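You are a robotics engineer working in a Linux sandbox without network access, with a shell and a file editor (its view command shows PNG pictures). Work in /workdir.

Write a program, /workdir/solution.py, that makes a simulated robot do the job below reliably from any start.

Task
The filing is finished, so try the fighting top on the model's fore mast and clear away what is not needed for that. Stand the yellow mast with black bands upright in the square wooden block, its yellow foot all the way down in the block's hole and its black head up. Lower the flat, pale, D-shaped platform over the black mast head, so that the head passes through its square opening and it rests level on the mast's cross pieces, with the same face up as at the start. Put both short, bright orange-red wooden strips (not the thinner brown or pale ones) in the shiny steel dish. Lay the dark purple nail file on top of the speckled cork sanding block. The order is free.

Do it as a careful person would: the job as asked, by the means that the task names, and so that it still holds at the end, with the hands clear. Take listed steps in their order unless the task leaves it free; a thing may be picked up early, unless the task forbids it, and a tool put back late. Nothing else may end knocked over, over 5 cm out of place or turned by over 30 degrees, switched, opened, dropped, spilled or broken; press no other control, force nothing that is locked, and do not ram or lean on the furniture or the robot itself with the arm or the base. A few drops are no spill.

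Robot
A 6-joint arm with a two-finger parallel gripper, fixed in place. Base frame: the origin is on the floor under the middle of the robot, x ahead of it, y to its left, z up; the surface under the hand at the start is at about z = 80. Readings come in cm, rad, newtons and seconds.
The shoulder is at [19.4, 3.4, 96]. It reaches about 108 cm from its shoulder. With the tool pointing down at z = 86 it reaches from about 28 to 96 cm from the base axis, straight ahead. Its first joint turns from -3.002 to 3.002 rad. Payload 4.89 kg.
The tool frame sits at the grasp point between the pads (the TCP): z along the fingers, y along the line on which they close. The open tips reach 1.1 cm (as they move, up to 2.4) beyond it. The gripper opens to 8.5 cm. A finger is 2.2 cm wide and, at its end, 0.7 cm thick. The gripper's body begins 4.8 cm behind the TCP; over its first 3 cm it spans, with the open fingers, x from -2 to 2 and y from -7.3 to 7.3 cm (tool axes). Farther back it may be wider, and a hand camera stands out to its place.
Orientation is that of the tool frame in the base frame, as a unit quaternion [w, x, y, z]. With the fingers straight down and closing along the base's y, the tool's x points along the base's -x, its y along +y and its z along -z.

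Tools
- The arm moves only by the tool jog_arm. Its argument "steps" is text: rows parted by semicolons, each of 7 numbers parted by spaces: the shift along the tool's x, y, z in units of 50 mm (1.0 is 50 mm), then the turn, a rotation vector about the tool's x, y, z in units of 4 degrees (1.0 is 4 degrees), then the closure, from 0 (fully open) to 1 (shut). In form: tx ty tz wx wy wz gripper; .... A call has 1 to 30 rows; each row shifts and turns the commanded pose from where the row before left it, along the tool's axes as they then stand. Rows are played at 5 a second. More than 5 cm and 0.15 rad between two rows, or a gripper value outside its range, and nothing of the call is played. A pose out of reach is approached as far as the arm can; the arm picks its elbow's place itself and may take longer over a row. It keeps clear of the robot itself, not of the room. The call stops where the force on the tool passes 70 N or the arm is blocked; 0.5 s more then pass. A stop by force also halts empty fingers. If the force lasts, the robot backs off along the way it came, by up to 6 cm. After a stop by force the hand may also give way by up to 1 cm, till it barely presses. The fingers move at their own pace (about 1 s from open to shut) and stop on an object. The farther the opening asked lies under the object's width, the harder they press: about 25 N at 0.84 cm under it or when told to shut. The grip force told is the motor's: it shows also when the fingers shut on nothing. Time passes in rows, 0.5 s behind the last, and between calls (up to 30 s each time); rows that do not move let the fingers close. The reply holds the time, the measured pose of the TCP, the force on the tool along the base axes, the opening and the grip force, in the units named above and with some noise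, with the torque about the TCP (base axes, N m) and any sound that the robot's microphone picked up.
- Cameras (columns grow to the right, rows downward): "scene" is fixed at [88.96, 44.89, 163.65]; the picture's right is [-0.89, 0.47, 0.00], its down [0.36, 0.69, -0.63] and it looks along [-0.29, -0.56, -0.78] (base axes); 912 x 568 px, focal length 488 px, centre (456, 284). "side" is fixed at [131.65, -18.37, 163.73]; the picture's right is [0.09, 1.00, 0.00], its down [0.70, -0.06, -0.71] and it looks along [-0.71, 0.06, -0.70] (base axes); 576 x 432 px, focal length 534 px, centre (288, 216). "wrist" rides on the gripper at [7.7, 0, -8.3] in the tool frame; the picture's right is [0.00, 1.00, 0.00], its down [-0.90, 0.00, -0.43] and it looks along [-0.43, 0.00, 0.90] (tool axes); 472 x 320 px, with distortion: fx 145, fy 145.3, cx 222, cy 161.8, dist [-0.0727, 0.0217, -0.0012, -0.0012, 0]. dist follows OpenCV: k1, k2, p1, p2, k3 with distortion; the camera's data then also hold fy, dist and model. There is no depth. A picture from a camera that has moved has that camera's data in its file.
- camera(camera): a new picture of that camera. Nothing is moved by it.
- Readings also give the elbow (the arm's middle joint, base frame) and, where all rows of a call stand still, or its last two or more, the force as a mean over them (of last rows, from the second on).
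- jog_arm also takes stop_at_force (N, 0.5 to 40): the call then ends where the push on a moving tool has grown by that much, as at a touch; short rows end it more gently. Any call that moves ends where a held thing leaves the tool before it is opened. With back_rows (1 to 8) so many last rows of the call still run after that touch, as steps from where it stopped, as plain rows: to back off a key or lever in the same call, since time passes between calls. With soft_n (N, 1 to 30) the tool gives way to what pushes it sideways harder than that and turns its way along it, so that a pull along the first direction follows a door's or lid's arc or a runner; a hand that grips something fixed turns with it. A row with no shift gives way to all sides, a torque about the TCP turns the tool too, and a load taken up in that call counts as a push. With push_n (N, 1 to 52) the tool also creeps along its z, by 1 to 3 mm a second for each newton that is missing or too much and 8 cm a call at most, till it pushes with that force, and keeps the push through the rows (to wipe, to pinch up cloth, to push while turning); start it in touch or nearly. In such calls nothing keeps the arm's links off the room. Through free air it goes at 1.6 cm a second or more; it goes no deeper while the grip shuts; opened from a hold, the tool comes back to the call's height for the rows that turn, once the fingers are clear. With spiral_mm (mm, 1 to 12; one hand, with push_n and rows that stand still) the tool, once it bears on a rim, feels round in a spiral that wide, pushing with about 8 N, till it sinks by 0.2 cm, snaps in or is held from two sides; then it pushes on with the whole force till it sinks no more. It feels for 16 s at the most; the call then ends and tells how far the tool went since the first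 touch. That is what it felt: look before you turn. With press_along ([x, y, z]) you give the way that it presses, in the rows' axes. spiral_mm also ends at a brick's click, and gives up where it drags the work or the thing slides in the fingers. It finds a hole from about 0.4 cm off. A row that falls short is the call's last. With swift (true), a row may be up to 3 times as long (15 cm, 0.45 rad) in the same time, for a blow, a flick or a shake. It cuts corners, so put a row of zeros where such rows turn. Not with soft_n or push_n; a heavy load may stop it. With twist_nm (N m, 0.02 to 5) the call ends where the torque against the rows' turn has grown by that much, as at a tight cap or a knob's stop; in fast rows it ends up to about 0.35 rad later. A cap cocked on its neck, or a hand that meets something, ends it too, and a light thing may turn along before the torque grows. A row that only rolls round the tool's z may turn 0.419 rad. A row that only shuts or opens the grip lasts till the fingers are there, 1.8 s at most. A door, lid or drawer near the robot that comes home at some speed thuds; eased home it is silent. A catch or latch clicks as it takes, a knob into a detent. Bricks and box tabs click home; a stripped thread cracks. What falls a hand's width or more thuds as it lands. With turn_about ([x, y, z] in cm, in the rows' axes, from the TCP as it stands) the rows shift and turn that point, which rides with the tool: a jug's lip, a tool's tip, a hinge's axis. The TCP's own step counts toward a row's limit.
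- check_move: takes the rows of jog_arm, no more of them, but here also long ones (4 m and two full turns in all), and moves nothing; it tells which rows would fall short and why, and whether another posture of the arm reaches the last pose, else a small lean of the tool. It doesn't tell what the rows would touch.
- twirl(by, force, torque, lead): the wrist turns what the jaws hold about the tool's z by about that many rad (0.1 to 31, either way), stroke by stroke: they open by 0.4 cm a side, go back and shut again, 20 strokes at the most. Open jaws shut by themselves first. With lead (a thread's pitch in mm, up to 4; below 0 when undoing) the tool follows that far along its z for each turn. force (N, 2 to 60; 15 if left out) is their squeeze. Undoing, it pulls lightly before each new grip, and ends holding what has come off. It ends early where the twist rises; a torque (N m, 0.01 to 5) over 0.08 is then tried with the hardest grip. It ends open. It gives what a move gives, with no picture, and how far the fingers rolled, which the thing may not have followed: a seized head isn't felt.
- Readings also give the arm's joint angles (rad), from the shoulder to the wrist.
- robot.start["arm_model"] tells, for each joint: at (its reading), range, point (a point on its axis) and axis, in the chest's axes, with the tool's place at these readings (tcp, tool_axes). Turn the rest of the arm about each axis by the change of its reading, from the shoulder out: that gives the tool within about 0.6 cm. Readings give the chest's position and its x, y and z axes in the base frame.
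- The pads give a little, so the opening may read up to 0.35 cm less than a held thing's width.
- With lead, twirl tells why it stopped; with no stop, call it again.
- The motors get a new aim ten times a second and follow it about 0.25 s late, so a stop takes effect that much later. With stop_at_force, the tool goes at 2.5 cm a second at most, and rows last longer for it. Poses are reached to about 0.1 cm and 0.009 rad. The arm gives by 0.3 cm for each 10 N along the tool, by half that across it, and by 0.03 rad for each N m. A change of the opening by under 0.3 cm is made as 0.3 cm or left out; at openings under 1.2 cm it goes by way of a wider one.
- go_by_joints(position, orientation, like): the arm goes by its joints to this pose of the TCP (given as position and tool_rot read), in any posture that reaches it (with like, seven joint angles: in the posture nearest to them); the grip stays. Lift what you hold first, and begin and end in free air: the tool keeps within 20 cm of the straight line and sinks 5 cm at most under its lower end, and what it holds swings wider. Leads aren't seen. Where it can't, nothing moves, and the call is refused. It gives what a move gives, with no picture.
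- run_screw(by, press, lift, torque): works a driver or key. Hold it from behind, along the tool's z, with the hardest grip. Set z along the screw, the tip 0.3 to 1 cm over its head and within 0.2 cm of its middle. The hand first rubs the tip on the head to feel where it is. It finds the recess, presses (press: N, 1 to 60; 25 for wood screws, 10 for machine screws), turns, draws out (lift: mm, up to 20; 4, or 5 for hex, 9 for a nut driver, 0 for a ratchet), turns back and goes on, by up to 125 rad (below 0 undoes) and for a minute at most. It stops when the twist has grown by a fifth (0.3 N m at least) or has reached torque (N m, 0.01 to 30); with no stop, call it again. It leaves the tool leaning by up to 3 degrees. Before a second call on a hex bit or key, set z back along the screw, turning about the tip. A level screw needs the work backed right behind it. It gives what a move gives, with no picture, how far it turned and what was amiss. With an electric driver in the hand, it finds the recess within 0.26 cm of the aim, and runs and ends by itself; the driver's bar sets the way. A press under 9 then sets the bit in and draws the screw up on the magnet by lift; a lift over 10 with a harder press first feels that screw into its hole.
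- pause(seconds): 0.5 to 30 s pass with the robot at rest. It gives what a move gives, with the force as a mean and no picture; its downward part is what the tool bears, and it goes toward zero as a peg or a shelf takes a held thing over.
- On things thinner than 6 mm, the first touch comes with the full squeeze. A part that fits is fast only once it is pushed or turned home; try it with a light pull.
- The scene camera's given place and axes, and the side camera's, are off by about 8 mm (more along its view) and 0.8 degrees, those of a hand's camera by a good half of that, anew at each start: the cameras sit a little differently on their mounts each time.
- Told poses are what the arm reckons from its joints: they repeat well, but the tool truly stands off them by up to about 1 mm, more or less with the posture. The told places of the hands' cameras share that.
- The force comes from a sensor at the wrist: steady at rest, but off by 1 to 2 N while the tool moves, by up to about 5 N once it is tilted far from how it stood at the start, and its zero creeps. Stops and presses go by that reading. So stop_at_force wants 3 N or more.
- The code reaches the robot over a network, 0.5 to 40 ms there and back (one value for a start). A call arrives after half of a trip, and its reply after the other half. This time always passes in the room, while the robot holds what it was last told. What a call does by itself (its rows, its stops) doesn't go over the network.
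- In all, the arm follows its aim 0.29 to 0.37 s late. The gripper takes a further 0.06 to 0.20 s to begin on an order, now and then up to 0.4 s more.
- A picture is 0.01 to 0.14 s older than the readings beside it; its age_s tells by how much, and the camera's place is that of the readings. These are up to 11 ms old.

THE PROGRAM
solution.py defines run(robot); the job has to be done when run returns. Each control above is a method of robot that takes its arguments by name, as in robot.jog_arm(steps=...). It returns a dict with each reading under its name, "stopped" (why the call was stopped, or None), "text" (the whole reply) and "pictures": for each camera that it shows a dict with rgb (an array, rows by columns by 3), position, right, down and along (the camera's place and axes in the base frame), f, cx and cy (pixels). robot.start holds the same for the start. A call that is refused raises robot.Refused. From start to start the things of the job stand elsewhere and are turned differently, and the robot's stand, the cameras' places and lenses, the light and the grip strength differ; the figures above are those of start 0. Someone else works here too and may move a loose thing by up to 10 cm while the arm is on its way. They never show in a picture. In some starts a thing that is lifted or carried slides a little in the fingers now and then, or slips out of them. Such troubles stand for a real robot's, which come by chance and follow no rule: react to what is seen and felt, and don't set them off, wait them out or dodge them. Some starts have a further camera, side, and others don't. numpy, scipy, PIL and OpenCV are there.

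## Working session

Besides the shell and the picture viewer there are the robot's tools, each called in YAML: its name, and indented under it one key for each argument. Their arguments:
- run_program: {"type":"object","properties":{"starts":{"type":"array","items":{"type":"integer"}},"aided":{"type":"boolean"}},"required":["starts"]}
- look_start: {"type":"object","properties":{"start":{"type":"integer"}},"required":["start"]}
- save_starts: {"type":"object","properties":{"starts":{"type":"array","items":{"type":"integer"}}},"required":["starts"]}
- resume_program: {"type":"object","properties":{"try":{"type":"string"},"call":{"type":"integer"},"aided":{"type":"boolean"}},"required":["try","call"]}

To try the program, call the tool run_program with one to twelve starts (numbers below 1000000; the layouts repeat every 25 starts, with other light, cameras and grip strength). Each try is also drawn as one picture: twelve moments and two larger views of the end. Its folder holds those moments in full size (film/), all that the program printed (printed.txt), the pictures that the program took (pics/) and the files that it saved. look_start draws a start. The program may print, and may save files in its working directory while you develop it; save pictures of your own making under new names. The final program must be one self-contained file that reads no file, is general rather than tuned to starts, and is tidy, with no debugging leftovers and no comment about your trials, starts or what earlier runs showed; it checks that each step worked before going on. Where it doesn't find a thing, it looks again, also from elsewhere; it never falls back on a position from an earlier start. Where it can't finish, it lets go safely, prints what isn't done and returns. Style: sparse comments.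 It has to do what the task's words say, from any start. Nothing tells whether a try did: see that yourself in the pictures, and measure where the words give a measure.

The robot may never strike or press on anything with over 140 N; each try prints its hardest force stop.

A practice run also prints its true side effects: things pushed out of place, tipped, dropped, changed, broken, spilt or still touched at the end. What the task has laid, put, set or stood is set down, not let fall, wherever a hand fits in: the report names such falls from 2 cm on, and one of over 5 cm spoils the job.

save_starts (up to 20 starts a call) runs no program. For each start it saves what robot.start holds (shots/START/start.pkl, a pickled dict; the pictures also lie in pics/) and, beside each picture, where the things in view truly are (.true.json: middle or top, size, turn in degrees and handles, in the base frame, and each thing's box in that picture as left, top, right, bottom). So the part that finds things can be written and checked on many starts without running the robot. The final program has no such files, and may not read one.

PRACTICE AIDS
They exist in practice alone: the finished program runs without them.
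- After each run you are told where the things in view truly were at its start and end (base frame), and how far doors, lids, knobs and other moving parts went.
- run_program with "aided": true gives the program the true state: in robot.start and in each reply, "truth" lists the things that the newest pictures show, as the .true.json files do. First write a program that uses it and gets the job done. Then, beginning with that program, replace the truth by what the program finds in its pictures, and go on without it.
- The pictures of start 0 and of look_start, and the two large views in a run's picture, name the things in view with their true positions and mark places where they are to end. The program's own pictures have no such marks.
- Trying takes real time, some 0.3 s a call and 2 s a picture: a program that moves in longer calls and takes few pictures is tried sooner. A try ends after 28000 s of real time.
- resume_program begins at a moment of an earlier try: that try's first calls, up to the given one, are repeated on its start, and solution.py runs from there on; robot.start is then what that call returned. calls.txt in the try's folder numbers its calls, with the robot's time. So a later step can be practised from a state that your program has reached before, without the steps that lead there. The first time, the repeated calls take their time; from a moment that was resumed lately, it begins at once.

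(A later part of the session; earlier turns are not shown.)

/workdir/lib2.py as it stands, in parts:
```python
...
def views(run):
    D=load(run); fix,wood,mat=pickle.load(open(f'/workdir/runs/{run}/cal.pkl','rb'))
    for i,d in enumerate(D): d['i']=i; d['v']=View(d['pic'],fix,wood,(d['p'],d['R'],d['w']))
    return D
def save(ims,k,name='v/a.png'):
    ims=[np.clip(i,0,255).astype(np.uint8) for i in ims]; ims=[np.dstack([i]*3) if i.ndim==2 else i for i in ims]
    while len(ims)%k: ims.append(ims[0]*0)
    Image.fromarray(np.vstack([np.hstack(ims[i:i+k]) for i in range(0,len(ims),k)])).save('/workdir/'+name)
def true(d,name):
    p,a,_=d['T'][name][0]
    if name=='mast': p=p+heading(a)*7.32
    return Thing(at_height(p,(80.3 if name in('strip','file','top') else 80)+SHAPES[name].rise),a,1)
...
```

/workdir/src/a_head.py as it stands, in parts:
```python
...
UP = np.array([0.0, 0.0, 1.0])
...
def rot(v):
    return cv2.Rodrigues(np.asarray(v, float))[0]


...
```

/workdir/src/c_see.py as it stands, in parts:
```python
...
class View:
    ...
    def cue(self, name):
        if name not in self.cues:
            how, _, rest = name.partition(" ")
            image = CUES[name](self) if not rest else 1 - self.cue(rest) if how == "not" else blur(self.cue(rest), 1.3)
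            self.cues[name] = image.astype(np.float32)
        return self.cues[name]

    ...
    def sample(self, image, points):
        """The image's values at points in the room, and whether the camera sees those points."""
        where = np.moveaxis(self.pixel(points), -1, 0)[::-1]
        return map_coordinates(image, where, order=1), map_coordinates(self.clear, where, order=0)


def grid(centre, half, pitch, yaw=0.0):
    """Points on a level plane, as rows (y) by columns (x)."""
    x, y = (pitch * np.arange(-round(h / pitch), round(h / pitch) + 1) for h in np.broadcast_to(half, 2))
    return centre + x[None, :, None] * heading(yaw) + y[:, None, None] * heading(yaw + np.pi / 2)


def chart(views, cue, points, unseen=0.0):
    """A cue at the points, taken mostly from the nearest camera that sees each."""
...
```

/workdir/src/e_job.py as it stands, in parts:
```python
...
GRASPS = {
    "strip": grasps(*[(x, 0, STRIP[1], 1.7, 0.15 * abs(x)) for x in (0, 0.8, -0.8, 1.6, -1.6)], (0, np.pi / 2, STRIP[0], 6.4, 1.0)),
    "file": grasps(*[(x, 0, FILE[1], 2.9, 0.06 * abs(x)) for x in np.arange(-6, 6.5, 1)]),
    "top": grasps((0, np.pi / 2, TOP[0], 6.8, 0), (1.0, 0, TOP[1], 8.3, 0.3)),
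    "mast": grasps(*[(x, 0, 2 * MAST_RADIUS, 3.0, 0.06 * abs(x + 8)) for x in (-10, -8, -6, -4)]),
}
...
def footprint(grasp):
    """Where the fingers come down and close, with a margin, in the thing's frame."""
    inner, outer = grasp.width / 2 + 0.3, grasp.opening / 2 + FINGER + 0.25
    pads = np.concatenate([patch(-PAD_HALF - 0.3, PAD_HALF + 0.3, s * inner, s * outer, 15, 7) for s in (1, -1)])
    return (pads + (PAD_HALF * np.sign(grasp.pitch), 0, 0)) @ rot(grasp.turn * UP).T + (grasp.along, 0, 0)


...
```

```bash
cd /workdir && cat src/e_job.py
```

```text
Grasp = namedtuple("Grasp", "along turn pitch width opening cost")


def grasps(*kinds):
    """Grasps across a lying thing, from either side and at several pitches, for kinds (along, turn, width, opening, cost)."""
    return [Grasp(along, turn + flip, pitch, width, opening, cost + 2 * abs(pitch))
            for along, turn, width, opening, cost in kinds for flip in (0, np.pi) for pitch in (0, -0.3, 0.35, 0.7)]


GRASPS = {
    "strip": grasps(*[(x, 0, STRIP[1], 1.7, 0.15 * abs(x)) for x in (0, 0.8, -0.8, 1.6, -1.6)], (0, np.pi / 2, STRIP[0], 6.4, 1.0)),
    "file": grasps(*[(x, 0, FILE[1], 2.9, 0.06 * abs(x)) for x in np.arange(-6, 6.5, 1)]),
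    "top": grasps((0, np.pi / 2, TOP[0], 6.8, 0), (1.0, 0, TOP[1], 8.3, 0.3)),
    "mast": grasps(*[(x, 0, 2 * MAST_RADIUS, 3.0, 0.06 * abs(x + 8)) for x in (-10, -8, -6, -4)]),
}
STANDING_GRASP = Grasp(0, 0, MAST_ANGLE - MAST_TILT, 2 * MAST_RADIUS, 3.4, 0)


def grasp_pose(name, thing, grasp):
    """The pose at which the open finger tips touch what the thing lies on."""
    R = facing(thing.yaw + grasp.turn, grasp.pitch)
    spot = thing.p + grasp.along * heading(thing.yaw) - SHAPES[name].rise * UP
    return spot - R @ (-PAD_HALF * np.sign(grasp.pitch), 0, tip_reach(grasp.opening)), R


def footprint(grasp):
    """Where the fingers come down and close, with a margin, in the thing's frame."""
    inner, outer = grasp.width / 2 + 0.3, grasp.opening / 2 + FINGER + 0.25
    pads = np.concatenate([patch(-PAD_HALF - 0.3, PAD_HALF + 0.3, s * inner, s * outer, 15, 7) for s in (1, -1)])
    return (pads + (PAD_HALF * np.sign(grasp.pitch), 0, 0)) @ rot(grasp.turn * UP).T + (grasp.along, 0, 0)


def mast_in(block):
    """Points on the mast as it will stand in the block."""
    foot = block.p - HOLE[1] * UP
    return foot + np.concatenate([OUTLINES["upright"][1:], arc(3.8, 8) + MAST_TREES * UP])


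class Job:
    def __init__(self, robot):
        self.arm = Arm(robot)
        self.scout = Scout(self.arm)
        self.failed = []
        self.source = None
        self.dish_view = None
        self.laid = self.standing = self.seated = None

    def choose_grasp(self, name, thing, view, options):
        """The grasp whose fingers come down most freely, and for which the arm has room."""
        costs = []
        for grasp in options:
            p, R = grasp_pose(name, thing, grasp)
            pads = thing.p - SHAPES[name].rise * UP + footprint(grasp) @ rot(thing.yaw * UP).T
            clutter = 1 - chart([view] + self.scout.views, "bare", pads, 0.9).mean()
            failures = sum(used == grasp and apart(spot, thing.p) < 3 for used, spot in self.failed)
            awkward = abs(wrap(thing.yaw + grasp.turn - bearing(self.arm.model.base - p)))
            costs.append(grasp.cost + 10 * clutter + failures + 0.05 * awkward)
        for k in np.argsort(costs):
            p, R = grasp_pose(name, thing, options[k])
            if min(self.arm.room(p, R), self.arm.room(p + 6 * UP, R)) >= ROOM:
                return options[k]
        raise Blocked(f"the {NAMES[name]} is out of reach")

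    def pick(self, name, thing, view, options=None):
        arm = self.arm
        grasp = self.choose_grasp(name, thing, view, options or GRASPS[name])
        p, R = grasp_pose(name, thing, grasp)
        self.failed.append((grasp, thing.p))
        arm.open_to(grasp.opening)
        arm.travel(p + HOVER * UP, R)
        thing = self.scout.confirm(name, thing)
        p, R = grasp_pose(name, thing, grasp)
        arm.move(p + 1.5 * UP, R)
        if not arm.lower(p[2] - 1.0, slow=1.6):
            raise Trouble(f"the {NAMES[name]} lies lower than it seemed")
        middle = thing.p + (arm.true_p[2] - p[2]) * UP
        arm.move(arm.p + (tip_reach(grasp.width) - tip_reach(arm.width) + 0.06) * UP)
        arm.shut()
        if not -0.35 < arm.width - grasp.width < 0.25:
            arm.open_to(grasp.opening)
            raise Trouble(f"the fingers missed the {NAMES[name]}")
        self.failed.pop()
        self.source = (name, arm.p, arm.R)
        arm.load = Load(name, R.T @ (middle - arm.true_p) * (1, 0, 1), R.T @ rot(thing.yaw * UP))
        arm.gripped = arm.width
        arm.move(arm.p + 3 * UP)

    def hover(self, places, height=HOVER):
        """Carry the load over the first of the places (p, yaw) that the arm can serve, and return that."""
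        load = self.arm.load
        places = [place for place in places if self.arm.posture(*load.pose(*place)) is not None]
        return places[self.arm.reach(load.pose(p + height * UP, yaw) for p, yaw in places)]

    def set_down(self, p, yaw, slack=1.2):
        """Lower the load until it rests at p, and let go."""
        arm = self.arm
        goal, R = arm.load.pose(p, yaw)
        arm.move(at_height(goal, arm.p[2]), R)
        start = arm.p
        if not arm.lower(goal[2] - slack, slow=slack + 0.6) or arm.true_p[2] > goal[2] + slack:
            arm.move(start)
            raise Trouble(f"the {NAMES[arm.load.name]} did not come to rest where it should")
        arm.open_to(arm.width + 0.9)
        arm.move(at_height(arm.p, max(start[2], arm.p[2] + 3)))

    def park(self, size, yaws, handy):
        """Lay the load on a free spot where handy(thing) holds."""
        name = self.arm.load.name
        for yaw in yaws:
            for spot in self.scout.free_spots(size, yaw):
                middle = OUTLINES[name].mean(0) * (1, 1, 0)
                thing = self.scout.rest(name, Thing(spot - rot(yaw * UP) @ middle, yaw, 1))
                if handy(thing) and self.arm.room(*self.arm.load.pose(thing.p, yaw)) >= ROOM:
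                    self.set_down(*self.hover([(thing.p, yaw)]))
                    self.scout.known[name] = thing
                    return
        self.put_back()
        raise Blocked(f"no free place for the {NAMES[name]}")

    def put_back(self):
        """Lay the load down where it came from."""
        if self.arm.load:
            _, p, R = self.source
            self.arm.travel(p + 4 * UP, R)
            self.arm.lower(p[2] - 1.0, slow=1.6)
            self.arm.open_to(self.arm.width + 0.9)
            self.arm.move(self.arm.p + 4 * UP)

    def inward(self, p, yaws):
        """The load's yaws, those first that turn the camera toward the robot."""
        toward = bearing(self.arm.model.base - p)
        return sorted(yaws, key=lambda yaw: abs(wrap(bearing(self.arm.load.pose(p, yaw)[1][:, 0]) - toward)))

    def strips_cleared(self):
        dish, self.dish_view = self.scout.locate("dish")
        floor = at_height(dish.p, BENCH + DISH_FLOOR + 0.3)
        points = grid(floor, DISH[0], 0.1)
        red = chart([self.dish_view], "red", points)[np.linalg.norm(points - floor, axis=-1) < DISH[0] - 0.7]
        return red.sum() * 0.1 ** 2 > 1.5 * STRIP[0] * STRIP[1]

    def clear_strip(self):
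        scout = self.scout
        if self.arm.load:
            dish, view = scout.locate("dish")
        else:
            dish, view = scout.known["dish"], self.dish_view
            self.pick("strip", *scout.locate("strip", lambda strip: apart(strip.p, dish.p) > DISH[0] - 0.7))
        floor = at_height(dish.p, BENCH + DISH_FLOOR + SHAPES["strip"].rise)
        sides = (1.2, -1.2) if self.arm.width < 2 else (0,)
        places = [(floor + side * heading(yaw + np.pi / 2), yaw)
                  for yaw in self.inward(floor, np.radians(np.arange(0, 360, 10))) for side in sides]
        needed = patch(-STRIP[0] / 2, STRIP[0] / 2, -1.6, 1.6, 20, 17)
        places.sort(key=lambda place: int(chart([view], "red", place[0] + needed @ rot(place[1] * UP).T).sum() / 4))
        p, yaw = self.hover(places, DISH[1] - DISH_FLOOR + HOVER)
        self.set_down(p + scout.confirm("dish", dish).p - dish.p, yaw)
        scout.known.pop("strip")

    def file_laid(self):
        if not self.laid:
            return False
        found = SHAPES["laid file"].find(self.scout.look_at("laid file", self.laid), self.laid.p, 12, self.laid.p[2])
        self.laid = found[0] if found else None
        return bool(found)

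    def lay_file(self):
        scout = self.scout
        if self.arm.load or "cork" not in scout.known:
            scout.locate("cork")
        if not self.arm.load:
            self.pick("file", *scout.locate("file"))
        cork, rise = scout.known["cork"], SHAPES["file"].rise * UP
        _, yaw = self.hover([(cork.p + rise, yaw) for yaw in self.inward(cork.p, (cork.yaw, cork.yaw + np.pi))])
        middle = (cork.p + scout.confirm("cork", cork).p) / 2 + rise
        self.set_down(middle, yaw)
        self.laid = scout.known["file"] = Thing(middle, yaw, 1)

    def clear_way_for_top(self, block):
        """Move the platform first if the standing mast would bar the arm from it."""
        def handy(top, room=2 * ROOM):
            poses = [grasp_pose("top", top, grasp) for grasp in GRASPS["top"] if grasp.cost == 0]
            return any(self.arm.room(*pose, obstacle=mast_in(block)) > room for pose in poses)

        with suppress(Missing, Blocked):
            top, view = self.scout.locate("top")
            if not handy(top, ROOM):
                self.pick("top", top, view)
                self.park((10.5, 10.5), self.inward(top.p, self.scout.mat.yaw + np.pi / 2 * np.arange(4)), handy)

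    def take_mast(self):
        """Grip the mast near its foot, slantwise, so that a turn of the hand stands it up."""
        arm, scout = self.arm, self.scout

        def handy(mast):
            p, R = grasp_pose("mast", mast, STANDING_GRASP)
            return min(arm.room(p, R), arm.room(p + 6 * UP, R)) >= ROOM

        mast, view = scout.locate("mast")
        if not handy(mast):
            scout.views = scout.sweep(BENCH_LOOKS) or scout.views
            self.pick("mast", mast, view)
            self.park((MAST_LENGTH + 3, 9), scout.mat.yaw + np.pi / 2 * np.array([0, 2, 1, 3]), handy)
            mast, view = scout.locate("mast")
        self.pick("mast", mast, view, [STANDING_GRASP])
        arm.load = Load("upright", arm.load.points[0], facing(0, -MAST_ANGLE).T)

    def come_to_block(self):
        """Hold the mast upright over the block. Returns the block, turned to the side that the camera is on."""
        arm, scout = self.arm, self.scout
        block = scout.known["block"]

        def merit(yaw):
            room = min(arm.room(*arm.load.pose(block.p + shift, yaw)) for shift in (4 * UP, -HOLE[1] * UP, 7 * heading(yaw)))
            return min(room, 2 * ROOM) - abs(np.cos(yaw - bearing(arm.model.base - block.p)))

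        for _ in range(4):
            yaws = sorted(block.yaw + np.pi / 2 * np.arange(4), key=merit, reverse=True)
            _, yaw = self.hover([(block.p - 2.2 * heading(yaw), yaw) for yaw in yaws], 4)
            view = scout.shoot()
            found = SHAPES["block"].find(view, block.p, 12, block.p[2])
            seen = square_block(view, found[0]) if found else square_block(*scout.locate("block")[::-1])
            block, last = seen._replace(yaw=yaw + wrap(seen.yaw - yaw, np.pi / 2)), block
            scout.known["block"] = block
            if found and apart(block.p, last.p) < 1.0 and abs(block.yaw - yaw) < 0.1:
                return block
        raise Trouble("the wooden block can't be made out")

    def sight_foot(self, block):
        """Touch the mast down behind the hole and see how its foot lies to the hole. Returns the block."""
        arm = self.arm
        for _ in range(4):
            p, R = arm.load.pose(block.p - 2.2 * heading(block.yaw), block.yaw)
            arm.move(p + 1.5 * UP, R)
            if not arm.lower(p[2] - 1.5, slow=3.0):
                raise Trouble("the mast's foot did not meet the block")
            view = self.scout.shoot()
            fit = SHAPES["block"].refine(view, block)
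            if fit.score < 0.5 or apart(fit.p, block.p) > 0.8:
                raise Trouble("the wooden block is not where it was")
            block = block._replace(p=square_block(view, fit).p)
            foot = foot_on_block(view, at_height(arm.true_p + arm.true_R @ arm.load.origin, block.p[2]), block.yaw, 0.6)
            origin = arm.true_R.T @ (foot - arm.true_p)
            lean = (origin - arm.load.origin) @ arm.load.axes[:, 0] / MAST_GRIP
            leans = abs(lean) > 0.025
            arm.load = Load("upright", origin, arm.load.axes @ rot([0, -lean * leans, 0]))
            if not leans:
                return block
            arm.move(arm.p + 1.5 * UP)
        raise Trouble("the mast does not stay straight in the fingers")

    def feel_for_hole(self, block, probes=10):
        """Dab the foot where the hole most likely is, learning from each miss. True once it goes in."""
        arm = self.arm
        axes = rot(block.yaw * UP)
        offsets = grid(np.zeros(3), 0.4, 0.01)
        belief = np.exp(-0.5 * ((offsets / (0.08, 0.06, 1)) ** 2).sum(-1))
        slack = HOLE[0] / 2 - MAST_RADIUS
        lag = at_height(arm.p + arm.R @ arm.load.origin - arm.true_p - arm.true_R @ arm.load.origin, 0)
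        for _ in range(probes):
            arm.move(arm.p + 0.3 * UP)
            aim = offsets.reshape(-1, 3)[gaussian_filter(belief, 3.5).argmax()]
            p, R = arm.load.pose(block.p + axes @ aim + lag, block.yaw)
            arm.move(at_height(p, arm.p[2]), R)
            if not arm.lower(p[2] - 0.45):
                return True
            foot = arm.true_p + arm.true_R @ arm.load.origin
            lag = (lag + at_height(arm.p + arm.R @ arm.load.origin - foot, 0)) / 2
            tried = np.all(np.abs(offsets - (foot - block.p) @ axes)[..., :2] < 0.9 * slack, -1)
            belief *= 1 - 0.92 * gaussian_filter(tried.astype(float), 1)
        arm.move(arm.p + 1.5 * UP)
        return False

    def seat_mast(self, block):
        """Push the mast down, let go and see by its bands that it is home."""
        arm = self.arm
        bottom = block.p - HOLE[1] * UP
        goal = arm.load.pose(bottom, block.yaw)[0]
        arm.lower(goal[2] - 0.4, guard=6)
        if arm.true_p[2] > goal[2] + HOLE[1] - 1.0:
            raise Trouble("the mast sticks in the mouth of the hole")
        for _ in range(3):
            gripping = arm.p
            arm.open_to(STANDING_GRASP.opening)
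            arm.obstacle = mast_in(block)
            arm.move(gripping + 7 * heading(block.yaw) + 2 * UP)
            view = self.scout.shoot()
            shift, _ = band_shift(view, bottom, UP, MAST_BANDS[:4])
            if abs(shift) < 0.35 and band_shift(view, bottom, UP, MAST_BANDS[:1])[1] > 0.1:
                self.standing = block
                return
            arm.move(gripping)
            arm.shut()
            arm.lower(arm.p[2] - 2.0, guard=12)
        arm.open_to(STANDING_GRASP.opening)
        arm.move(arm.p + 7 * heading(block.yaw) + 2 * UP)
        raise Trouble("the mast is not all the way down")

    def stand_mast(self):
        arm, scout = self.arm, self.scout
        if not arm.load:
            if arm.obstacle is not None:
                scout.locate("mast")
                arm.obstacle = self.standing = self.seated = None
            block = scout.known["block"] = square_block(*scout.locate("block")[::-1])
            self.clear_way_for_top(block)
            self.take_mast()
        block = self.sight_foot(self.come_to_block())
        if not self.feel_for_hole(block):
            raise Trouble("the mast's foot did not find the hole")
        self.seat_mast(block)

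    def find_head(self, poses):
        """The standing mast's head, from the first of the poses that shows it."""
        above = at_height(self.standing.p, BENCH + SHAPES["head"].rise)
        for pose in poses:
            with suppress(Blocked):
                self.arm.travel(*pose)
                if found := SHAPES["head"].find(self.scout.shoot(), above, 3, above[2]):
                    return found[0]
        return None

    def over_mast(self, height, back):
        inward = bearing(self.arm.model.base - self.standing.p)
        return at_height(self.standing.p - back * heading(inward), BENCH + SHAPES["head"].rise + height), facing(inward)

    def mast_stands(self):
        if not self.standing:
            return False
        return self.top_fitted() or bool(self.find_head(self.over_mast(7, back) for back in (6.5, 8.0, 5.0)))

    def top_fitted(self):
        if not self.seated:
            return False
        self.arm.open_to(JAW)
        for back in (4, 0):
            self.arm.travel(*self.over_mast(7, back))
            fit = SHAPES["top"].refine(self.scout.shoot(), self.seated)
            if fit.score > 0.5 and apart(fit.p, self.seated.p) < 1.0:
                return True
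        return False

    def fit_top(self):
        arm = self.arm
        if not self.standing:
            raise Missing("the mast does not stand")
        if not arm.load:
            self.pick("top", *self.scout.locate("top"))
        trees = self.standing.p + (MAST_TREES - HOLE[1] + SHAPES["top"].rise) * UP
        over = trees + (MAST_LENGTH - MAST_TREES + 4) * UP
        square = self.inward(trees, self.standing.yaw + np.pi * np.arange(2))
        yaw = next(yaw for yaw in square + [yaw + np.pi / 2 for yaw in square]
                   if all(arm.posture(*arm.load.pose(p, yaw)) is not None for p in (trees, over)))
        ahead = unit(at_height(arm.load.pose(over, yaw)[1][:, 0], 0))
        head = self.find_head(arm.load.pose(over - back * ahead, yaw) for back in (6.0, 8.0, 4.5))
        if not head:
            raise Trouble("the mast's head can't be made out")
        self.seated = Thing(at_height(head.p, trees[2]), yaw, 1)
        arm.move(*arm.load.pose(at_height(head.p, over[2] - 2), yaw))
        self.set_down(self.seated.p, yaw, 0.8)
        arm.move(arm.p + 3 * UP)

    def recover(self, trouble):
        """Rise clear; after a slip, note where to look first."""
        arm = self.arm
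        if isinstance(trouble, Dropped):
            self.scout.known[self.source[0]] = Thing(arm.p, 0.0, 0)
        if not isinstance(trouble, (Blocked, Missing)):
            with suppress(Trouble):
                arm.move(arm.within_reach(arm.p + 4 * UP, arm.R))

    def attempt(self, done, act):
        """Work at a step until it is seen to be done. Returns whether work was needed, and the trouble if it failed."""
        patience, worked, last = 12, False, None
        while patience > 0:
            try:
                if not self.arm.load:
                    self.arm.open_to(JAW)
                    if done():
                        return worked, None
                worked, patience = True, patience - 1
                act()
            except Trouble as trouble:
                patience -= 5 if isinstance(trouble, Missing) else 0.5
                last = trouble
                self.recover(trouble)
        with suppress(Trouble):
            self.put_back()
        return worked, last or Trouble("it did not stay so")

    def run(self):
        """Do the steps, then go over them again until none needs work. Returns what is left undone."""
        steps = {"put both strips in the dish": (self.strips_cleared, self.clear_strip),
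                 "lay the nail file on the sanding block": (self.file_laid, self.lay_file),
                 "stand the mast in its block": (self.mast_stands, self.stand_mast),
                 "fit the platform on the mast": (self.top_fitted, self.fit_top)}
        self.scout.get_bearings()
        for _ in range(3):
            results = {name: self.attempt(*step) for name, step in steps.items()}
            if not any(worked for worked, _ in results.values()):
                break
        return [f"{name} ({trouble})" for name, (_, trouble) in results.items() if trouble]


def run(robot):
    job = Job(robot)
    try:
        undone = job.run()
    except (Trouble, robot.Refused) as trouble:
        undone = [f"the rest of the job ({trouble})"]
        with suppress(Trouble, robot.Refused):
            job.put_back()
    for step in undone:
        print("Not done:", step)
    if not undone:
        print("Done.")
```

```bash
cd /workdir && cat dev.py lib2.py ed.py notable.py t14.py seg.py; ls; ls runs* tries* 2>/dev/null | head -50
```

```text
import pickle, time, functools, traceback
_LOG=open('dbg.txt','w'); _depth=[0]
def _say(*a): print(' '*_depth[0]+' '.join(str(x) for x in a),file=_LOG,flush=True)
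np.set_printoptions(precision=2,suppress=True,linewidth=200)
_TN={'fore mast':'mast','mast block socket':'block','fighting top':'top','notched trestletree':'strip','nail file':'file','sanding block':'cork','parts dish':'dish','mast crosstrees':'head'}
class Rec:
    def __init__(s,robot):
        s.r=robot; s.start=robot.start; s.log=[]; s.last=robot.start; s.stack=[]; s.Refused=robot.Refused; s.T={}; s.n=0; s.job=None; s.note(robot.start.get('truth',[]))
    def note(s,tr):
        new={}
        for t in tr:
            if t['name'] in _TN: new.setdefault(_TN[t['name']],[]).append((np.array(t.get('centre',t.get('top')),float),t['yaw'],t.get('tilt')))
        for n,ts in new.items():
            for t in ts:
                if n!='head' and n in s.T and min(np.linalg.norm(t[0]-o[0]) for o in s.T[n])>0.35:
                    a=s.job.arm; held=a.load and a.load.name.replace('upright','mast')==n and np.linalg.norm(t[0]-a.true_p)<14
                    if held:
                        c=a.load.points.mean(0); _say('~held',n,'err',a.true_R.T@(t[0]-a.true_p)-c,'tilt',t[2],'yaw',t[1])
                    else: _say('~MOVED',n,t[0],t[1],t[2])
            if len(ts)>=len(s.T.get(n,[])): s.T[n]=ts
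            else: k=np.argmin([np.linalg.norm(ts[0][0]-q[0]) for q in s.T[n]]); s.T[n][k]=ts[0]
    def jog_arm(s,**k):
        o=s.r.jog_arm(**k); s.last=o; s.n+=1
        _say('.jog',s.n,k['steps'].count(';')+1,k.get('stop_at_force',''),'t',o['time_s'],o['position'],'F',o['contact_force'],'w',o['grip_width'],(o['stopped'] or '')[:70])
        snd=[l for l in o['text'].split('\n') if 'sound' in l or 'thud' in l or 'hear' in l]
        if snd: _say('~SOUND',snd)
        return o
    def camera(s,**k):
        o=s.r.camera(**k); s.n+=1; s.log.append(('/'.join(s.stack),k['camera'],o,{a:b for a,b in s.last.items() if a not in('pictures','truth')})); _say('.pic',len(s.log)-1); s.note(o.get('truth',[])); return o
def _show(r,name,rec):
    if isinstance(r,Thing):
        s=f'{r.p} {np.degrees(r.yaw):.1f} s{r.score:.2f}'
        if name in rec.T:
            t=min(rec.T[name],key=lambda t:apart(t[0],r.p)); p=t[0]+(heading(np.radians(t[1]))*7.32 if name=='mast' else 0)
            s+=f' ERR {((r.p-p)@rot(r.yaw*UP))[:2]} {np.degrees(wrap(r.yaw-np.radians(t[1]),np.pi/2)):.1f}'
        return s
    if isinstance(r,Grasp): return 'Grasp'+str(np.array(r))
    if isinstance(r,list) and r and isinstance(r[0],Thing): return ' | '.join(f'{t.p[:2].round(0)} {t.score:.2f}' for t in r[:5])
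    if isinstance(r,(tuple,list)): return '('+', '.join(_show(x,name,rec) for x in r[:4])+')'
    if isinstance(r,View): return ''
    if isinstance(r,(float,np.floating)): return f'{r:.3f}'
    return str(r)
def _wrap(owner,fn,rec,kind=None,quiet=False):
    f=owner[fn] if isinstance(owner,dict) else getattr(owner,fn)
    @functools.wraps(f)
    def g(*a,**k):
        name=kind or next((x for x in a if isinstance(x,str)),'')
        if not quiet: _say('>',fn,name if not kind else '',f'#{rec.n} t{rec.last["time_s"]:.0f}')
        rec.stack.append(fn+(' '+name if name and not kind else '')); _depth[0]+=1
        try: r=f(*a,**k)
        except Exception as e:
            _depth[0]-=1; rec.stack.pop()
            if not getattr(e,'told',0): e.told=1; _say('!!',fn,type(e).__name__,e)
            raise
        _depth[0]-=1; rec.stack.pop()
        if r is not None or quiet: _say('=',fn,name if not kind else '',_show(r,name,rec))
        return r
    if isinstance(owner,dict): owner[fn]=g
    else: setattr(owner,fn,g)
_run=run
def run(robot):
    rec=Rec(robot); G=globals()
    for fn in 'pick set_down park put_back clear_strip lay_file stand_mast fit_top take_mast seat_mast feel_for_hole'.split(): _wrap(Job,fn,rec)
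    for fn in 'strips_cleared file_laid mast_stands top_fitted choose_grasp'.split(): _wrap(Job,fn,rec,quiet=True)
    for fn,k in (('come_to_block','block'),('sight_foot','block'),('find_head','head')): _wrap(Job,fn,rec,k,True)
    for fn in 'leads inspect confirm'.split(): _wrap(Scout,fn,rec,quiet=True)
    for fn in 'sweep'.split(): _wrap(Scout,fn,rec)
    for fn in 'calibrate find_mat foot_on_block band_shift'.split(): _wrap(G,fn,rec,quiet=True)
    init=Job.__init__
    def init2(s,r): init(s,r); rec.job=s
    Job.__init__=init2
    try: _run(rec)
    except Exception: _say(traceback.format_exc()); raise
    finally:
        _say('END t',rec.last['time_s'],'calls',rec.n,'cpu',round(time.process_time()))
        pickle.dump(rec.log,open('log.pkl','wb')); pickle.dump((rec.job.scout.fix,rec.job.scout.wood,tuple(rec.job.scout.mat)),open('cal.pkl','wb'))
import pickle,glob,time,sys
exec(''.join(open(f).read() for f in sorted(glob.glob('/workdir/src/[a-z]_*.py'))))
from data import load
from PIL import Image
np.set_printoptions(precision=2,suppress=True,linewidth=200)
def views(run):
    D=load(run); fix,wood,mat=pickle.load(open(f'/workdir/runs/{run}/cal.pkl','rb'))
    for i,d in enumerate(D): d['i']=i; d['v']=View(d['pic'],fix,wood,(d['p'],d['R'],d['w']))
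    return D
def save(ims,k,name='v/a.png'):
    ims=[np.clip(i,0,255).astype(np.uint8) for i in ims]; ims=[np.dstack([i]*3) if i.ndim==2 else i for i in ims]
    while len(ims)%k: ims.append(ims[0]*0)
    Image.fromarray(np.vstack([np.hstack(ims[i:i+k]) for i in range(0,len(ims),k)])).save('/workdir/'+name)
def true(d,name):
    p,a,_=d['T'][name][0]
    if name=='mast': p=p+heading(a)*7.32
    return Thing(at_height(p,(80.3 if name in('strip','file','top') else 80)+SHAPES[name].rise),a,1)
def marks(name,v,t): return SHAPES[name].rate(v,np.array([[*t.p[:2],t.yaw]]),t.p[2]).ravel()
def sub(f,*pairs):
    p=f'/workdir/src/{f}.py'; s=open(p).read()
    for a,b in zip(pairs[::2],pairs[1::2]):
        assert s.count(a)==1,(f,s.count(a),a)
        s=s.replace(a,b)
    open(p,'w').write(s)
def func(f,name,new,indent='    '):
    import re
    p=f'/workdir/src/{f}.py'; s=open(p).read()
    m=re.search(r'^'+indent+r'def '+name+r'\(.*?(?=^\n'+(indent+'def |^\n\n\S' if indent else r'\n\S')+r'|\Z)',s,re.S|re.M); assert m,name
    s=s[:m.start()]+new+(s[m.end():] if new else s[m.end()+(1 if indent else 2):]); open(p,'w').write(s)
import sys,glob,re
import numpy as np
for pat in sys.argv[1:]:
  for f in sorted(glob.glob(f'/workdir/runs/{pat}*/dbg.txt'),key=lambda f:int(re.search(r'start(\d+)',f).group(1))):
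    L=[l.strip() for l in open(f)]; out=[]; n=0; low={}; fmax=0; probes=0; inp=False; park=0; step=''
    for l in L:
        if l.startswith('.jog'):
            n=l.split()[1]; m=re.search(r'F \[(.*?)\]',l); F=np.linalg.norm(eval('['+m.group(1)+']')); fmax=max(fmax,F)
            if inp and ' 3.0 t' in l: probes+=1
            if F>9: out.append(f'#{n} F{F:.0f} {step}')
        if l.startswith('> '): step=' '.join(l.split()[1:3])
        if l.startswith('> feel'): inp=True
        if l.startswith('= feel'): inp=False
        if l.startswith('> park'): park+=1
        if l.startswith('!!') or l.startswith('~SOUND') or l.startswith('Traceback') or (l.startswith('= inspect') and 'None' in l): out.append(f'#{n} [{step}] '+l[:110])
        m=re.match(r'~held (\w+) err \[(.*?)\] tilt (\d+)',l)
        if m:
            e=np.array(m.group(2).split(),float)
            if np.linalg.norm(e)>(0.7 if m.group(1)=='mast' else 0.45) or 2<int(m.group(3))<83: out.append(f'#{n} '+l)
        m=re.match(r'= (inspect|confirm|come_to_block|sight_foot|find_head) (\w*).* s(\d\.\d\d)',l)
        if m: k=m.group(1)[:4]+m.group(2); low[k]=min(low.get(k,1),float(m.group(3)))
        if l.startswith('= calibrate'): cal=l.split()[-1]
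    print(f.split('/')[-2],L[-1],'cal',cal[:-1],'probes',probes,'park',park,'Fmax %.0f'%fmax,'low',{k:v for k,v in low.items() if v<0.75})
    for o in out[:14]: print('    ',o)
import re,glob,sys
import numpy as np
tr=lambda w:np.interp(w,[0.0, 1.3, 2.6, 4.3, 6.0, 7.3, 8.5], [2.40, 2.41, 2.38, 2.21, 1.87, 1.52, 1.09])
for f in sorted(sum([glob.glob(f'runs/{p}*/dbg.txt')+glob.glob(f'runs/{p}*/printed.txt') for p in sys.argv[1:]],[])):
    J=[]
    for l in open(f):
        m=re.search(r'jog .*?t [\d.]+ (\[.*?\]) F (\[.*?\]) w ([\d.]+)(.*)',l)
        if m: J.append((eval(m.group(1)),eval(m.group(2)),float(m.group(3)),m.group(4)))
    out=[]
    for a,b,c in zip(J,J[1:],J[2:]):
        if 'as much' in a[3] and c[2]<b[2]-0.5 and abs(b[2]-a[2])<0.1 and a[0][2]<83.3 and not 3.2<a[2]<3.6:
            out.append(f"{a[2]:.1f}:{a[0][2]-tr(a[2])-80:.2f} F{a[1][2]:.1f} +{b[0][2]-a[0][2]:.2f} +{c[0][2]-b[0][2]:.2f} w{c[2]:.1f}")
    if out: print(f.split('/')[1],' | '.join(out))
import sys,re
run,a,b=sys.argv[1],int(sys.argv[2]),int(sys.argv[3]); n=0
for l in open(f'/workdir/runs/{run}/dbg.txt'):
    l=l.strip()
    if l.startswith('.jog'): n=int(l.split()[1])
    if a<=n<=b: print(l[:170].replace('stopped as was asked','ASK'))
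__pycache__
aided.py
build.sh
crops.py
data.py
dev.py
ed.py
exlib.py
fix.pkl
fix0.npy
kin0.py
lib.py
lib2.py
mont.py
notable.py
pics
runs
seg.py
shots
showlog.py
solution.py
src
start0
summ.py
t1.py
t10.py
t11.py
t12.py
t13.py
t14.py
t2.py
t3.py
t4.py
t5.py
t6.py
t7.py
t8.py
t9.py
v
vis0.py
runs:
002_start0
003_start0
004_start0
005_start0
006_start1
006_start7
007_start2
007_start3
007_start4
007_start5
007_start6
008_start2
008_start3
008_start4
008_start5
008_start6
009_start0
010_start1
010_start2
010_start3
010_start4
010_start5
010_start6
```

```bash
cd /workdir && python3 -W ignore t14.py 00 010; cat data.py; ls runs/010_start2 runs/010_start2/film | head -40
```

```text
import pickle,numpy as np,glob,os
from scipy.spatial.transform import Rotation
NAMES={'fore mast':'mast','mast block socket':'block','fighting top':'top','notched trestletree':'strip','nail file':'file','sanding block':'cork','parts dish':'dish','mast crosstrees':'cross'}
def load(run):
    L=pickle.load(open(f'runs/{run}/log.pkl','rb')); out=[]; T={}
    for tag,cam,o,last in L:
        new={}
        for t in o.get('truth',[]):
            if t['name'] in NAMES: new.setdefault(NAMES[t['name']],[]).append((np.array(t.get('centre',t.get('top')),float),np.radians(t['yaw']),t.get('tilt')))
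        for n,ts in new.items():
            if len(ts)>=len(T.get(n,[])): T[n]=ts
            else:
                k=np.argmin([np.linalg.norm(ts[0][0]-q[0]) for q in T[n]]); T[n]=list(T[n]); T[n][k]=ts[0]
        out.append(dict(tag=tag,cam=cam,pic=o['pictures'][cam],T=dict(T),seen=new,truth=o.get('truth'),last=last,p=np.array(last['position']),R=Rotation.from_quat(np.roll(last['tool_rot'],-1)).as_matrix(),w=last['grip_width']))
    for k in range(len(out)-2,-1,-1):
        for n,ts in out[k+1]['T'].items():
            if len(ts)>len(out[k]['T'].get(n,[])): out[k]['T'][n]=ts
    return out
RUNS=['006_start1','006_start7']+[f'008_start{s}' for s in range(2,7)]
runs/010_start2:
cal.pkl
calls.txt
dbg.txt
film
film.png
log.pkl
pics
printed.txt
solution.py

runs/010_start2/film:
00_0s.png
01_29s.png
02_48s.png
03_73s.png
04_93s.png
05_120s.png
06_145s.png
07_187s.png
08_226s.png
09_284s.png
10_341s.png
11_423s.pngTraceback (most recent call last):
  File "/workdir/t14.py", line 8, in <module>
    if m: J.append((eval(m.group(1)),eval(m.group(2)),float(m.group(3)),m.group(4)))
                    ~~~~^^^^^^^^^^^^
  File "<string>", line 1, in <module>
TypeError: list indices must be integers or slices, not tuple
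```

```bash
cd /workdir && python3 -W ignore notable.py 010; python3 -W ignore seg.py 010_start4 10 60 | head -90
```

```text
010_start1 END t 315.1 calls 169 cpu 21 cal 0.010 probes 4 park 0 Fmax 3 low {}
010_start2 END t 423.4 calls 218 cpu 29 cal 0.008 probes 2 park 0 Fmax 4 low {'insptop': 0.74, 'conftop': 0.51}
     #104 [pick mast] ~SOUND ['heard: thud']
     #104 [pick mast] !! come_to_block Dropped it slipped out of the fingers
     #154 [pick top] ~SOUND ['heard: thud']
     #154 [pick top] !! find_head Dropped it slipped out of the fingers
     #158 [fit_top #156] = inspect top None
     #160 [fit_top #156] = inspect top None
     #163 [fit_top #156] = inspect top None
     #179 [pick top] !! confirm Trouble the platform is not where it was
     #198 [set_down #196] !! set_down Dropped it slipped out of the fingers
010_start3 END t 57.4 calls 29 cpu 9 cal 0.008 probes 0 park 0 Fmax 3 low {}
     #29 [pick strip] !! pick Dropped it slipped out of the fingers
     #29 [pick strip] Traceback (most recent call last):
     #29 [pick strip] Traceback (most recent call last):
010_start4 END t 404.8 calls 224 cpu 22 cal 0.010 probes 2 park 0 Fmax 22 low {'inspdish': 0.71, 'confdish': 0.62, 'insptop': 0.59}
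     #18 [sweep #10] = inspect dish None
     #18 [sweep #10] !! inspect Blocked no room for the arm
     #30 [sweep #19] = inspect dish None
     #32 [sweep #19] = inspect dish None
     #32 [sweep #19] !! inspect Blocked no room for the arm
     #48 [pick strip] !! pick Trouble the fingers missed the orange strip
     #74 [clear_strip #73] = inspect strip None
     #86 [pick strip] !! pick Trouble the fingers missed the orange strip
     #182 F22 pick top
     #182 [pick top] !! pick Trouble the arm met something (None)
010_start5 END t 574.5 calls 321 cpu 25 cal 0.012 probes 2 park 1 Fmax 6 low {'insptop': 0.64, 'conftop': 0.55}
     #18 [sweep #10] = inspect dish None
     #20 [sweep #10] = inspect dish None
     #32 [sweep #21] = inspect dish None
     #34 [sweep #21] = inspect dish None
     #36 [sweep #21] = inspect dish None
     #50 [pick strip] !! pick Trouble the fingers missed the orange strip
     #65 [pick strip] !! pick Trouble the fingers missed the orange strip
     #80 [pick strip] !! pick Trouble the fingers missed the orange strip
     #95 [pick strip] !! pick Trouble the fingers missed the orange strip
     #110 [pick strip] !! pick Trouble the fingers missed the orange strip
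     #125 [pick strip] !! pick Trouble the fingers missed the orange strip
     #144 [set_down #142] !! set_down Dropped it slipped out of the fingers
     #149 [clear_strip #148] = inspect strip None
     #161 [pick strip] !! pick Trouble the fingers missed the orange strip
010_start6 END t 671.5 calls 385 cpu 39 cal 0.008 probes 6 park 0 Fmax 11 low {}
     #31 ~held strip err [-0.09  0.05 -0.01] tilt 3 yaw -70.0
     #41 [clear_strip #40] = inspect strip None
     #53 [pick strip] !! pick Dropped it slipped out of the fingers
     #69 [pick strip] ~SOUND ['heard: thud']
     #69 [pick strip] !! clear_strip Dropped it slipped out of the fingers
     #74 [clear_strip #73] = inspect strip None
     #76 [clear_strip #73] = inspect strip None
     #78 [clear_strip #73] = inspect strip None
     #90 [sweep #79] = inspect strip None
     #90 [sweep #79] !! clear_strip Missing the orange strip was not found
     #95 [clear_strip #94] = inspect strip None
     #97 [clear_strip #94] = inspect strip None
     #109 [sweep #98] = inspect strip None
     #109 [sweep #98] !! clear_strip Missing the orange strip was not found
.jog 11 17  t 22.1 [70.77, -27.9, 93.44] F [1.2, -0.7, -0.9] w 8.5
.pic 5
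.jog 13 30  t 28.8 [70.78, -27.88, 93.44] F [0.5, -0.7, -0.6] w 8.5
.pic 6
.jog 15 17  t 33.0 [70.8, -27.9, 96.38] F [1.5, 0.1, -0.1] w 8.5
.pic 7
= sweep  (, , )
= calibrate  ([ 0.04  0.07 -0.99  0.01 -0.   -0.  ], 0.010)
.jog 17 1  t 36.9 [70.8, -27.9, 96.39] F [1.4, 0.1, -0.7] w 8.5
= leads dish [ 89. -20.] 0.50 | [115. -17.] 0.50 | [ 27. -27.] 0.50 | [33. -5.] 0.50 | [93.  3.] 0.50
.jog 18 9  t 40.5 [88.63, -20.1, 94.27] F [0.4, -0.9, -0.5] w 8.5
.pic 8
= inspect dish None
!! inspect Blocked no room for the arm
> sweep  #19 t40
.jog 20 12  t 44.0 [81.44, 11.93, 102.36] F [0.9, -0.2, 0.0] w 8.5
.pic 9
.jog 22 13  t 47.3 [57.9, -15.36, 102.34] F [1.1, 0.6, 0.1] w 8.5
.pic 10
.jog 24 12  t 50.5 [32.83, -41.25, 102.35] F [1.2, 0.2, 0.7] w 8.5
.pic 11
.jog 26 11  t 53.4 [62.6, -44.95, 98.4] F [0.1, -0.7, -0.1] w 8.5
.pic 12
.jog 28 10  t 56.1 [83.51, -29.08, 98.38] F [0.1, -0.8, -1.0] w 8.5
.pic 13
= sweep  (, , , )
= leads dish [ 90. -20.] 0.50 | [ 83. -16.] 0.50 | [114. -16.] 0.50 | [ 27. -29.] 0.50 | [93.  3.] 0.50
.jog 30 8  t 59.5 [90.08, -20.1, 94.28] F [0.4, -1.1, -0.5] w 8.5
.pic 14
= inspect dish None
.jog 32 6  t 61.5 [82.57, -16.26, 94.31] F [0.6, -0.6, -0.3] w 8.5
.pic 15
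= inspect dish None
!! inspect Blocked no room for the arm
.jog 34 18  t 66.1 [26.54, -28.61, 93.91] F [0.4, -0.1, -0.7] w 8.5
.pic 16
.jog 36 5  t 67.9 [23.42, -25.88, 93.93] F [0.7, -1.4, -0.9] w 8.5
.pic 17
= inspect dish ([ 23.59 -25.88  82.9 ] 0.0 s0.72 ERR [-0.01  0.02] -43.0, )
= strips_cleared  False
> clear_strip  #37 t68
= leads strip [ 57. -53.] 0.87 | [ 80. -36.] 0.62 | [101.  -2.] 0.49
.jog 38 14  t 72.5 [57.22, -53.24, 91.52] F [-0.7, -0.7, -1.2] w 8.5
.pic 18
= inspect strip ([ 57.48 -53.21  80.5 ] 83.2 s0.82 ERR [-0.01  0.02] 0.2, )
> pick strip #39 t72
= choose_grasp strip Grasp[0.  0.  0.  0.5 1.7 0. ]
.jog 40 1  t 74.3 [57.24, -53.32, 91.55] F [-0.3, -0.1, -0.7] w 1.68
.jog 41 13  t 77.6 [57.37, -53.21, 85.28] F [1.0, -1.3, -0.7] w 1.68
.pic 19
= confirm strip [ 57.51 -53.18  80.5 ] 83.2 s0.95 ERR [ 0.02 -0.01] 0.2
.jog 43 2  t 78.8 [57.43, -53.22, 84.28] F [0.3, -0.5, -0.6] w 1.68
.jog 44 4 4.0 t 80.3 [57.4, -53.19, 83.36] F [0.4, -0.6, -0.1] w 1.68
.jog 45 17 3.0 t 82.5 [57.42, -53.25, 82.7] F [-0.1, -0.4, 0.7] w 1.68 stopped in row 9: the force on the tool changed by as much as was aske
.jog 46 2  t 83.6 [57.42, -53.26, 82.7] F [0.1, -0.1, 0.4] w 1.68
.jog 47 2  t 85.1 [57.43, -53.24, 83.0] F [0.3, -0.1, 3.8] w 0.0
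.jog 48 1  t 86.6 [57.43, -53.24, 83.0] F [0.9, -0.4, -0.6] w 1.68
!! pick Trouble the fingers missed the orange strip
.jog 49 5  t 88.3 [57.4, -53.23, 86.81] F [0.2, -0.5, -0.9] w 1.68
.jog 50 1  t 90.2 [57.4, -53.23, 86.81] F [0.4, -0.7, -1.2] w 8.46
.jog 51 16  t 94.1 [23.47, -25.92, 93.78] F [0.6, -1.3, -0.2] w 8.46
.pic 20
= inspect dish ([ 23.55 -25.85  82.9 ] 0.0 s0.71 ERR [-0.05  0.05] -43.0, )
= strips_cleared  False
> clear_strip  #52 t94
.jog 53 14  t 97.7 [57.35, -53.2, 91.44] F [0.4, -0.7, -0.4] w 8.46
.pic 21
= inspect strip ([ 57.31 -53.15  80.5 ] 83.8 s0.80 ERR [ 0.05 -0.  ] 0.8, )
> pick strip #54 t98
= choose_grasp strip Grasp[1.6  0.   0.   0.5  1.7  0.24]
.jog 55 1  t 99.7 [57.35, -53.21, 91.44] F [0.1, -0.6, -0.6] w 1.76
.jog 56 13  t 103.0 [57.39, -51.58, 85.14] F [0.1, -0.5, 0.7] w 1.72
.pic 22
= confirm strip [ 57.31 -53.15  80.5 ] 83.3 s0.95 ERR [ 0.05 -0.  ] 0.3
.jog 58 2  t 104.2 [57.39, -51.59, 84.1] F [0.2, -0.9, 0.6] w 1.72
.jog 59 4 4.0 t 105.6 [57.38, -51.54, 83.23] F [0.7, -0.3, 0.1] w 1.72
.jog 60 17 3.0 t 107.9 [57.41, -51.57, 82.71] F [0.7, -0.4, -0.2] w 1.72 stopped in row 9: the force on the tool changed by as much as was aske
```

```bash
cd /workdir && python3 -W ignore t14.py 008 009 010; grep -n "jog" runs/010_start5/dbg.txt | sed -n 28,42p | cut -c1-150
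```

```text
008_start2 1.7:0.33 F1.0 +0.00 +0.00 w0.5 | 1.7:0.37 F0.6 +0.00 +0.00 w0.5 | 2.8:0.34 F0.4 +0.10 +0.00 w1.9 | 6.8:0.39 F0.3 +0.30 +0.02 w5.6 | 6.8:0.34 F0.8 +0.31 +0.02 w5.6 | 6.8:0.98 F-0.2 +0.22 +0.17 w0.0
008_start3 1.8:0.44 F1.1 +0.00 +-0.01 w0.5 | 1.6:0.47 F0.4 +0.00 +0.00 w0.5 | 2.8:0.75 F1.2 +0.01 +0.03 w0.0 | 2.9:0.75 F0.9 +0.01 +0.05 w0.0 | 2.8:0.76 F1.4 +0.07 +0.00 w0.0 | 2.8:0.73 F1.4 +0.01 +0.03 w0.0 | 6.8:0.69 F2.0 +0.33 +0.16 w0.0 | 6.8:0.75 F2.5 +0.26 +0.16 w0.0 | 6.8:0.73 F2.4 +0.33 +0.09 w0.0 | 6.8:0.76 F1.9 +0.28 +0.12 w0.0
008_start4 1.7:0.30 F0.6 +0.00 +0.00 w0.0 | 1.7:0.31 F0.3 +0.00 +0.01 w0.5 | 1.7:0.31 F0.3 +0.00 +0.01 w0.5 | 2.8:0.60 F0.6 +0.07 +-0.01 w0.0 | 2.9:0.58 F0.7 +0.13 +0.00 w0.0 | 2.8:0.59 F0.5 +0.01 +0.06 w0.0 | 2.9:0.60 F0.5 +0.01 +0.04 w0.0 | 6.8:0.55 F0.8 +0.32 +0.15 w0.0 | 6.8:0.61 F0.3 +0.30 +0.11 w0.0 | 6.8:0.61 F0.5 +0.31 +0.09 w0.0 | 6.8:0.58 F0.5 +0.33 +0.10 w0.0
008_start5 1.8:0.29 F0.3 +0.00 +0.00 w0.5 | 1.7:0.25 F0.9 +0.00 +0.01 w0.5 | 2.9:0.57 F1.3 +0.10 +0.00 w0.0 | 2.8:0.56 F1.4 +0.06 +0.00 w0.0 | 2.8:0.54 F1.5 +0.11 +0.00 w0.0 | 2.8:0.54 F1.4 +0.11 +0.00 w0.0 | 6.8:0.51 F1.2 +0.29 +0.17 w0.0 | 6.8:0.54 F1.6 +0.32 +0.14 w0.0 | 6.8:0.57 F1.2 +0.33 +0.06 w0.0 | 6.8:0.59 F0.9 +0.31 +0.09 w0.0 | 6.8:0.57 F1.0 +0.32 +0.08 w0.0 | 6.8:0.60 F0.9 +0.29 +0.09 w0.0 | 6.8:0.60 F1.0 +0.29 +0.09 w0.0 | 6.8:0.59 F0.6 +0.33 +0.38 w0.0
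008_start6 1.6:0.32 F0.6 +0.00 +0.00 w0.5 | 1.7:0.33 F1.0 +0.00 +0.00 w0.5 | 2.8:0.31 F1.1 +0.10 +0.01 w1.9 | 2.8:0.34 F1.0 +0.08 +0.00 w1.9
009_start0 1.7:0.31 F1.0 +0.00 +0.00 w0.5 | 1.7:0.31 F1.1 +0.00 +0.01 w0.5 | 2.9:0.29 F1.3 +0.14 +0.01 w1.9 | 6.8:0.30 F0.9 +0.34 +0.00 w5.6 | 6.8:0.31 F0.5 +0.31 +0.00 w5.7
010_start1 1.6:0.31 F0.8 +0.00 +0.00 w0.5 | 1.7:0.33 F0.8 +0.00 +0.00 w0.5 | 3.0:0.28 F0.9 +0.12 +0.01 w1.9 | 8.3:0.30 F3.1 +0.22 +0.13 w7.4
010_start2 1.7:0.35 F0.8 +0.00 +-0.01 w0.5 | 1.7:0.34 F1.0 +0.00 +0.01 w0.5 | 2.9:0.33 F0.5 +0.11 +0.01 w1.9 | 8.3:0.33 F2.0 +0.22 +0.13 w7.4 | 6.8:0.04 F0.3 +0.29 +0.02 w5.6
010_start3 6.5:0.46 F0.5 +0.26 +0.66 w0.0
010_start4 1.7:0.30 F0.7 +0.00 +0.30 w0.0 | 1.7:0.31 F-0.2 +0.00 +0.10 w0.5 | 1.7:0.31 F0.4 +0.00 +0.25 w0.0 | 1.7:0.32 F0.3 +0.00 +-0.01 w0.5 | 2.9:0.28 F-0.1 +0.11 +0.01 w1.9 | 8.5:0.30 F-0.2 +0.43 +1.15 w0.0 | 8.3:0.27 F2.3 +0.27 +0.08 w7.4
010_start5 1.8:0.26 F0.9 +0.00 +0.29 w0.0 | 1.7:0.27 F0.4 +0.00 +0.27 w0.0 | 1.8:0.26 F0.6 +0.00 +0.27 w0.0 | 1.7:0.25 F1.1 +0.00 +0.30 w0.0 | 1.7:0.28 F0.9 +0.00 +0.28 w0.0 | 1.7:0.26 F0.6 +0.00 +0.29 w0.0 | 1.7:0.27 F0.4 +0.00 +0.11 w0.5 | 1.6:0.27 F0.5 +0.00 +0.27 w0.0 | 2.9:0.23 F0.6 +0.09 +0.01 w1.9 | 8.4:0.26 F2.0 +0.29 +0.05 w7.4 | 6.8:-0.03 F0.7 +0.34 +0.02 w5.7 | 1.6:0.27 F0.8 +0.00 +0.00 w0.5
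010_start6 1.6:0.33 F0.4 +0.00 +0.02 w0.5 | 1.7:0.33 F0.8 +0.00 +0.02 w0.5 | 1.7:0.34 F1.0 +0.00 +0.00 w0.5 | 2.9:0.30 F0.6 +0.11 +0.00 w1.9 | 8.5:0.31 F0.9 +0.39 +0.94 w4.6 | 6.8:0.34 F1.0 +0.32 +0.02 w5.7
72:  .jog 49 2  t 94.8 [71.18, -26.63, 82.95] F [-1.5, 1.1, 5.8] w 0.0 
73:  .jog 50 1  t 96.3 [71.18, -26.62, 82.95] F [-0.1, 0.3, 0.6] w 1.67 
75:.jog 51 5  t 97.9 [71.19, -26.64, 86.71] F [-0.6, 0.2, -0.4] w 1.67 
76:.jog 52 1  t 99.8 [71.19, -26.64, 86.71] F [-0.4, -0.1, -0.2] w 8.51 
77:  .jog 53 17  t 103.8 [27.68, -35.65, 93.88] F [-0.1, 0.4, -0.2] w 8.51 
82:  .jog 55 15  t 107.6 [71.2, -26.77, 91.5] F [-0.8, -0.1, -0.2] w 8.51 
87:  .jog 57 1  t 109.4 [71.2, -26.78, 91.5] F [-0.8, -0.2, -0.2] w 1.72 
88:  .jog 58 21  t 114.2 [71.25, -26.8, 85.16] F [-0.1, -0.3, 0.4] w 1.72 
91:  .jog 60 2  t 115.3 [71.13, -26.8, 84.19] F [-0.4, -0.1, 0.5] w 1.72 
92:  .jog 61 4 4.0 t 116.8 [71.18, -26.79, 83.3] F [-0.8, 0.7, 0.1] w 1.72 
93:  .jog 62 17 3.0 t 119.1 [71.15, -26.77, 82.67] F [-0.4, 0.3, 0.4] w 1.72 stopped in row 9: the force on the tool changed by as much as was aske
94:  .jog 63 2  t 120.2 [71.15, -26.77, 82.67] F [-0.6, -0.1, 0.2] w 1.72 
95:  .jog 64 2  t 121.6 [71.19, -26.77, 82.94] F [-1.0, 0.4, 4.1] w 0.0 
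96:  .jog 65 1  t 123.0 [71.18, -26.77, 82.95] F [-0.3, -0.2, 0.2] w 1.67 
98:.jog 66 5  t 124.7 [71.15, -26.77, 86.72] F [-0.4, 0.1, -0.6] w 1.67 
```

```bash
cd /workdir && cat > t15.py <<'E'
from lib2 import *
ims=[]
for run in ['009_start0']+[f'010_start{s}' for s in (1,2,4,5,6)]:
    D=views(run)
    ds=[d for d in D if d['tag'].endswith('inspect top') and 'top' in d['T']]
    d=[x for x in ds if 'fit_top' in x['tag']][0]
    t=true(d,'top'); v=d['v']
    out=[]
    for g in GRASPS['top']:
        if g.pitch: continue
        pads=t.p-0.2*UP+footprint(g)@rot(t.yaw*UP).T
        out.append(round(1-float(chart([v],'bare',pads,0.9).mean()),3))
    print(run,d['i'],out)
    pts=grid(t.p,9,0.06,t.yaw)
    im=np.dstack([v.sample(v.rgb[...,k],pts)[0] for k in range(3)])
    b=v.sample(v.cue('bare'),pts)[0]*255
    ims+= [im[::-1],b[::-1]]
save(ims,4)
E
python3 -W ignore t15.py
```

```text
009_start0 57 [0.014, 0.014, 0.05, 0.05]
010_start1 31 [0.109, 0.109, 0.089, 0.089]
010_start2 36 [0.122, 0.122, 0.072, 0.072]
010_start4 46 [0.158, 0.158, 0.095, 0.095]
010_start5 58 [0.082, 0.082, 0.152, 0.152]
010_start6 90 [0.177, 0.177, 0.124, 0.124]
```

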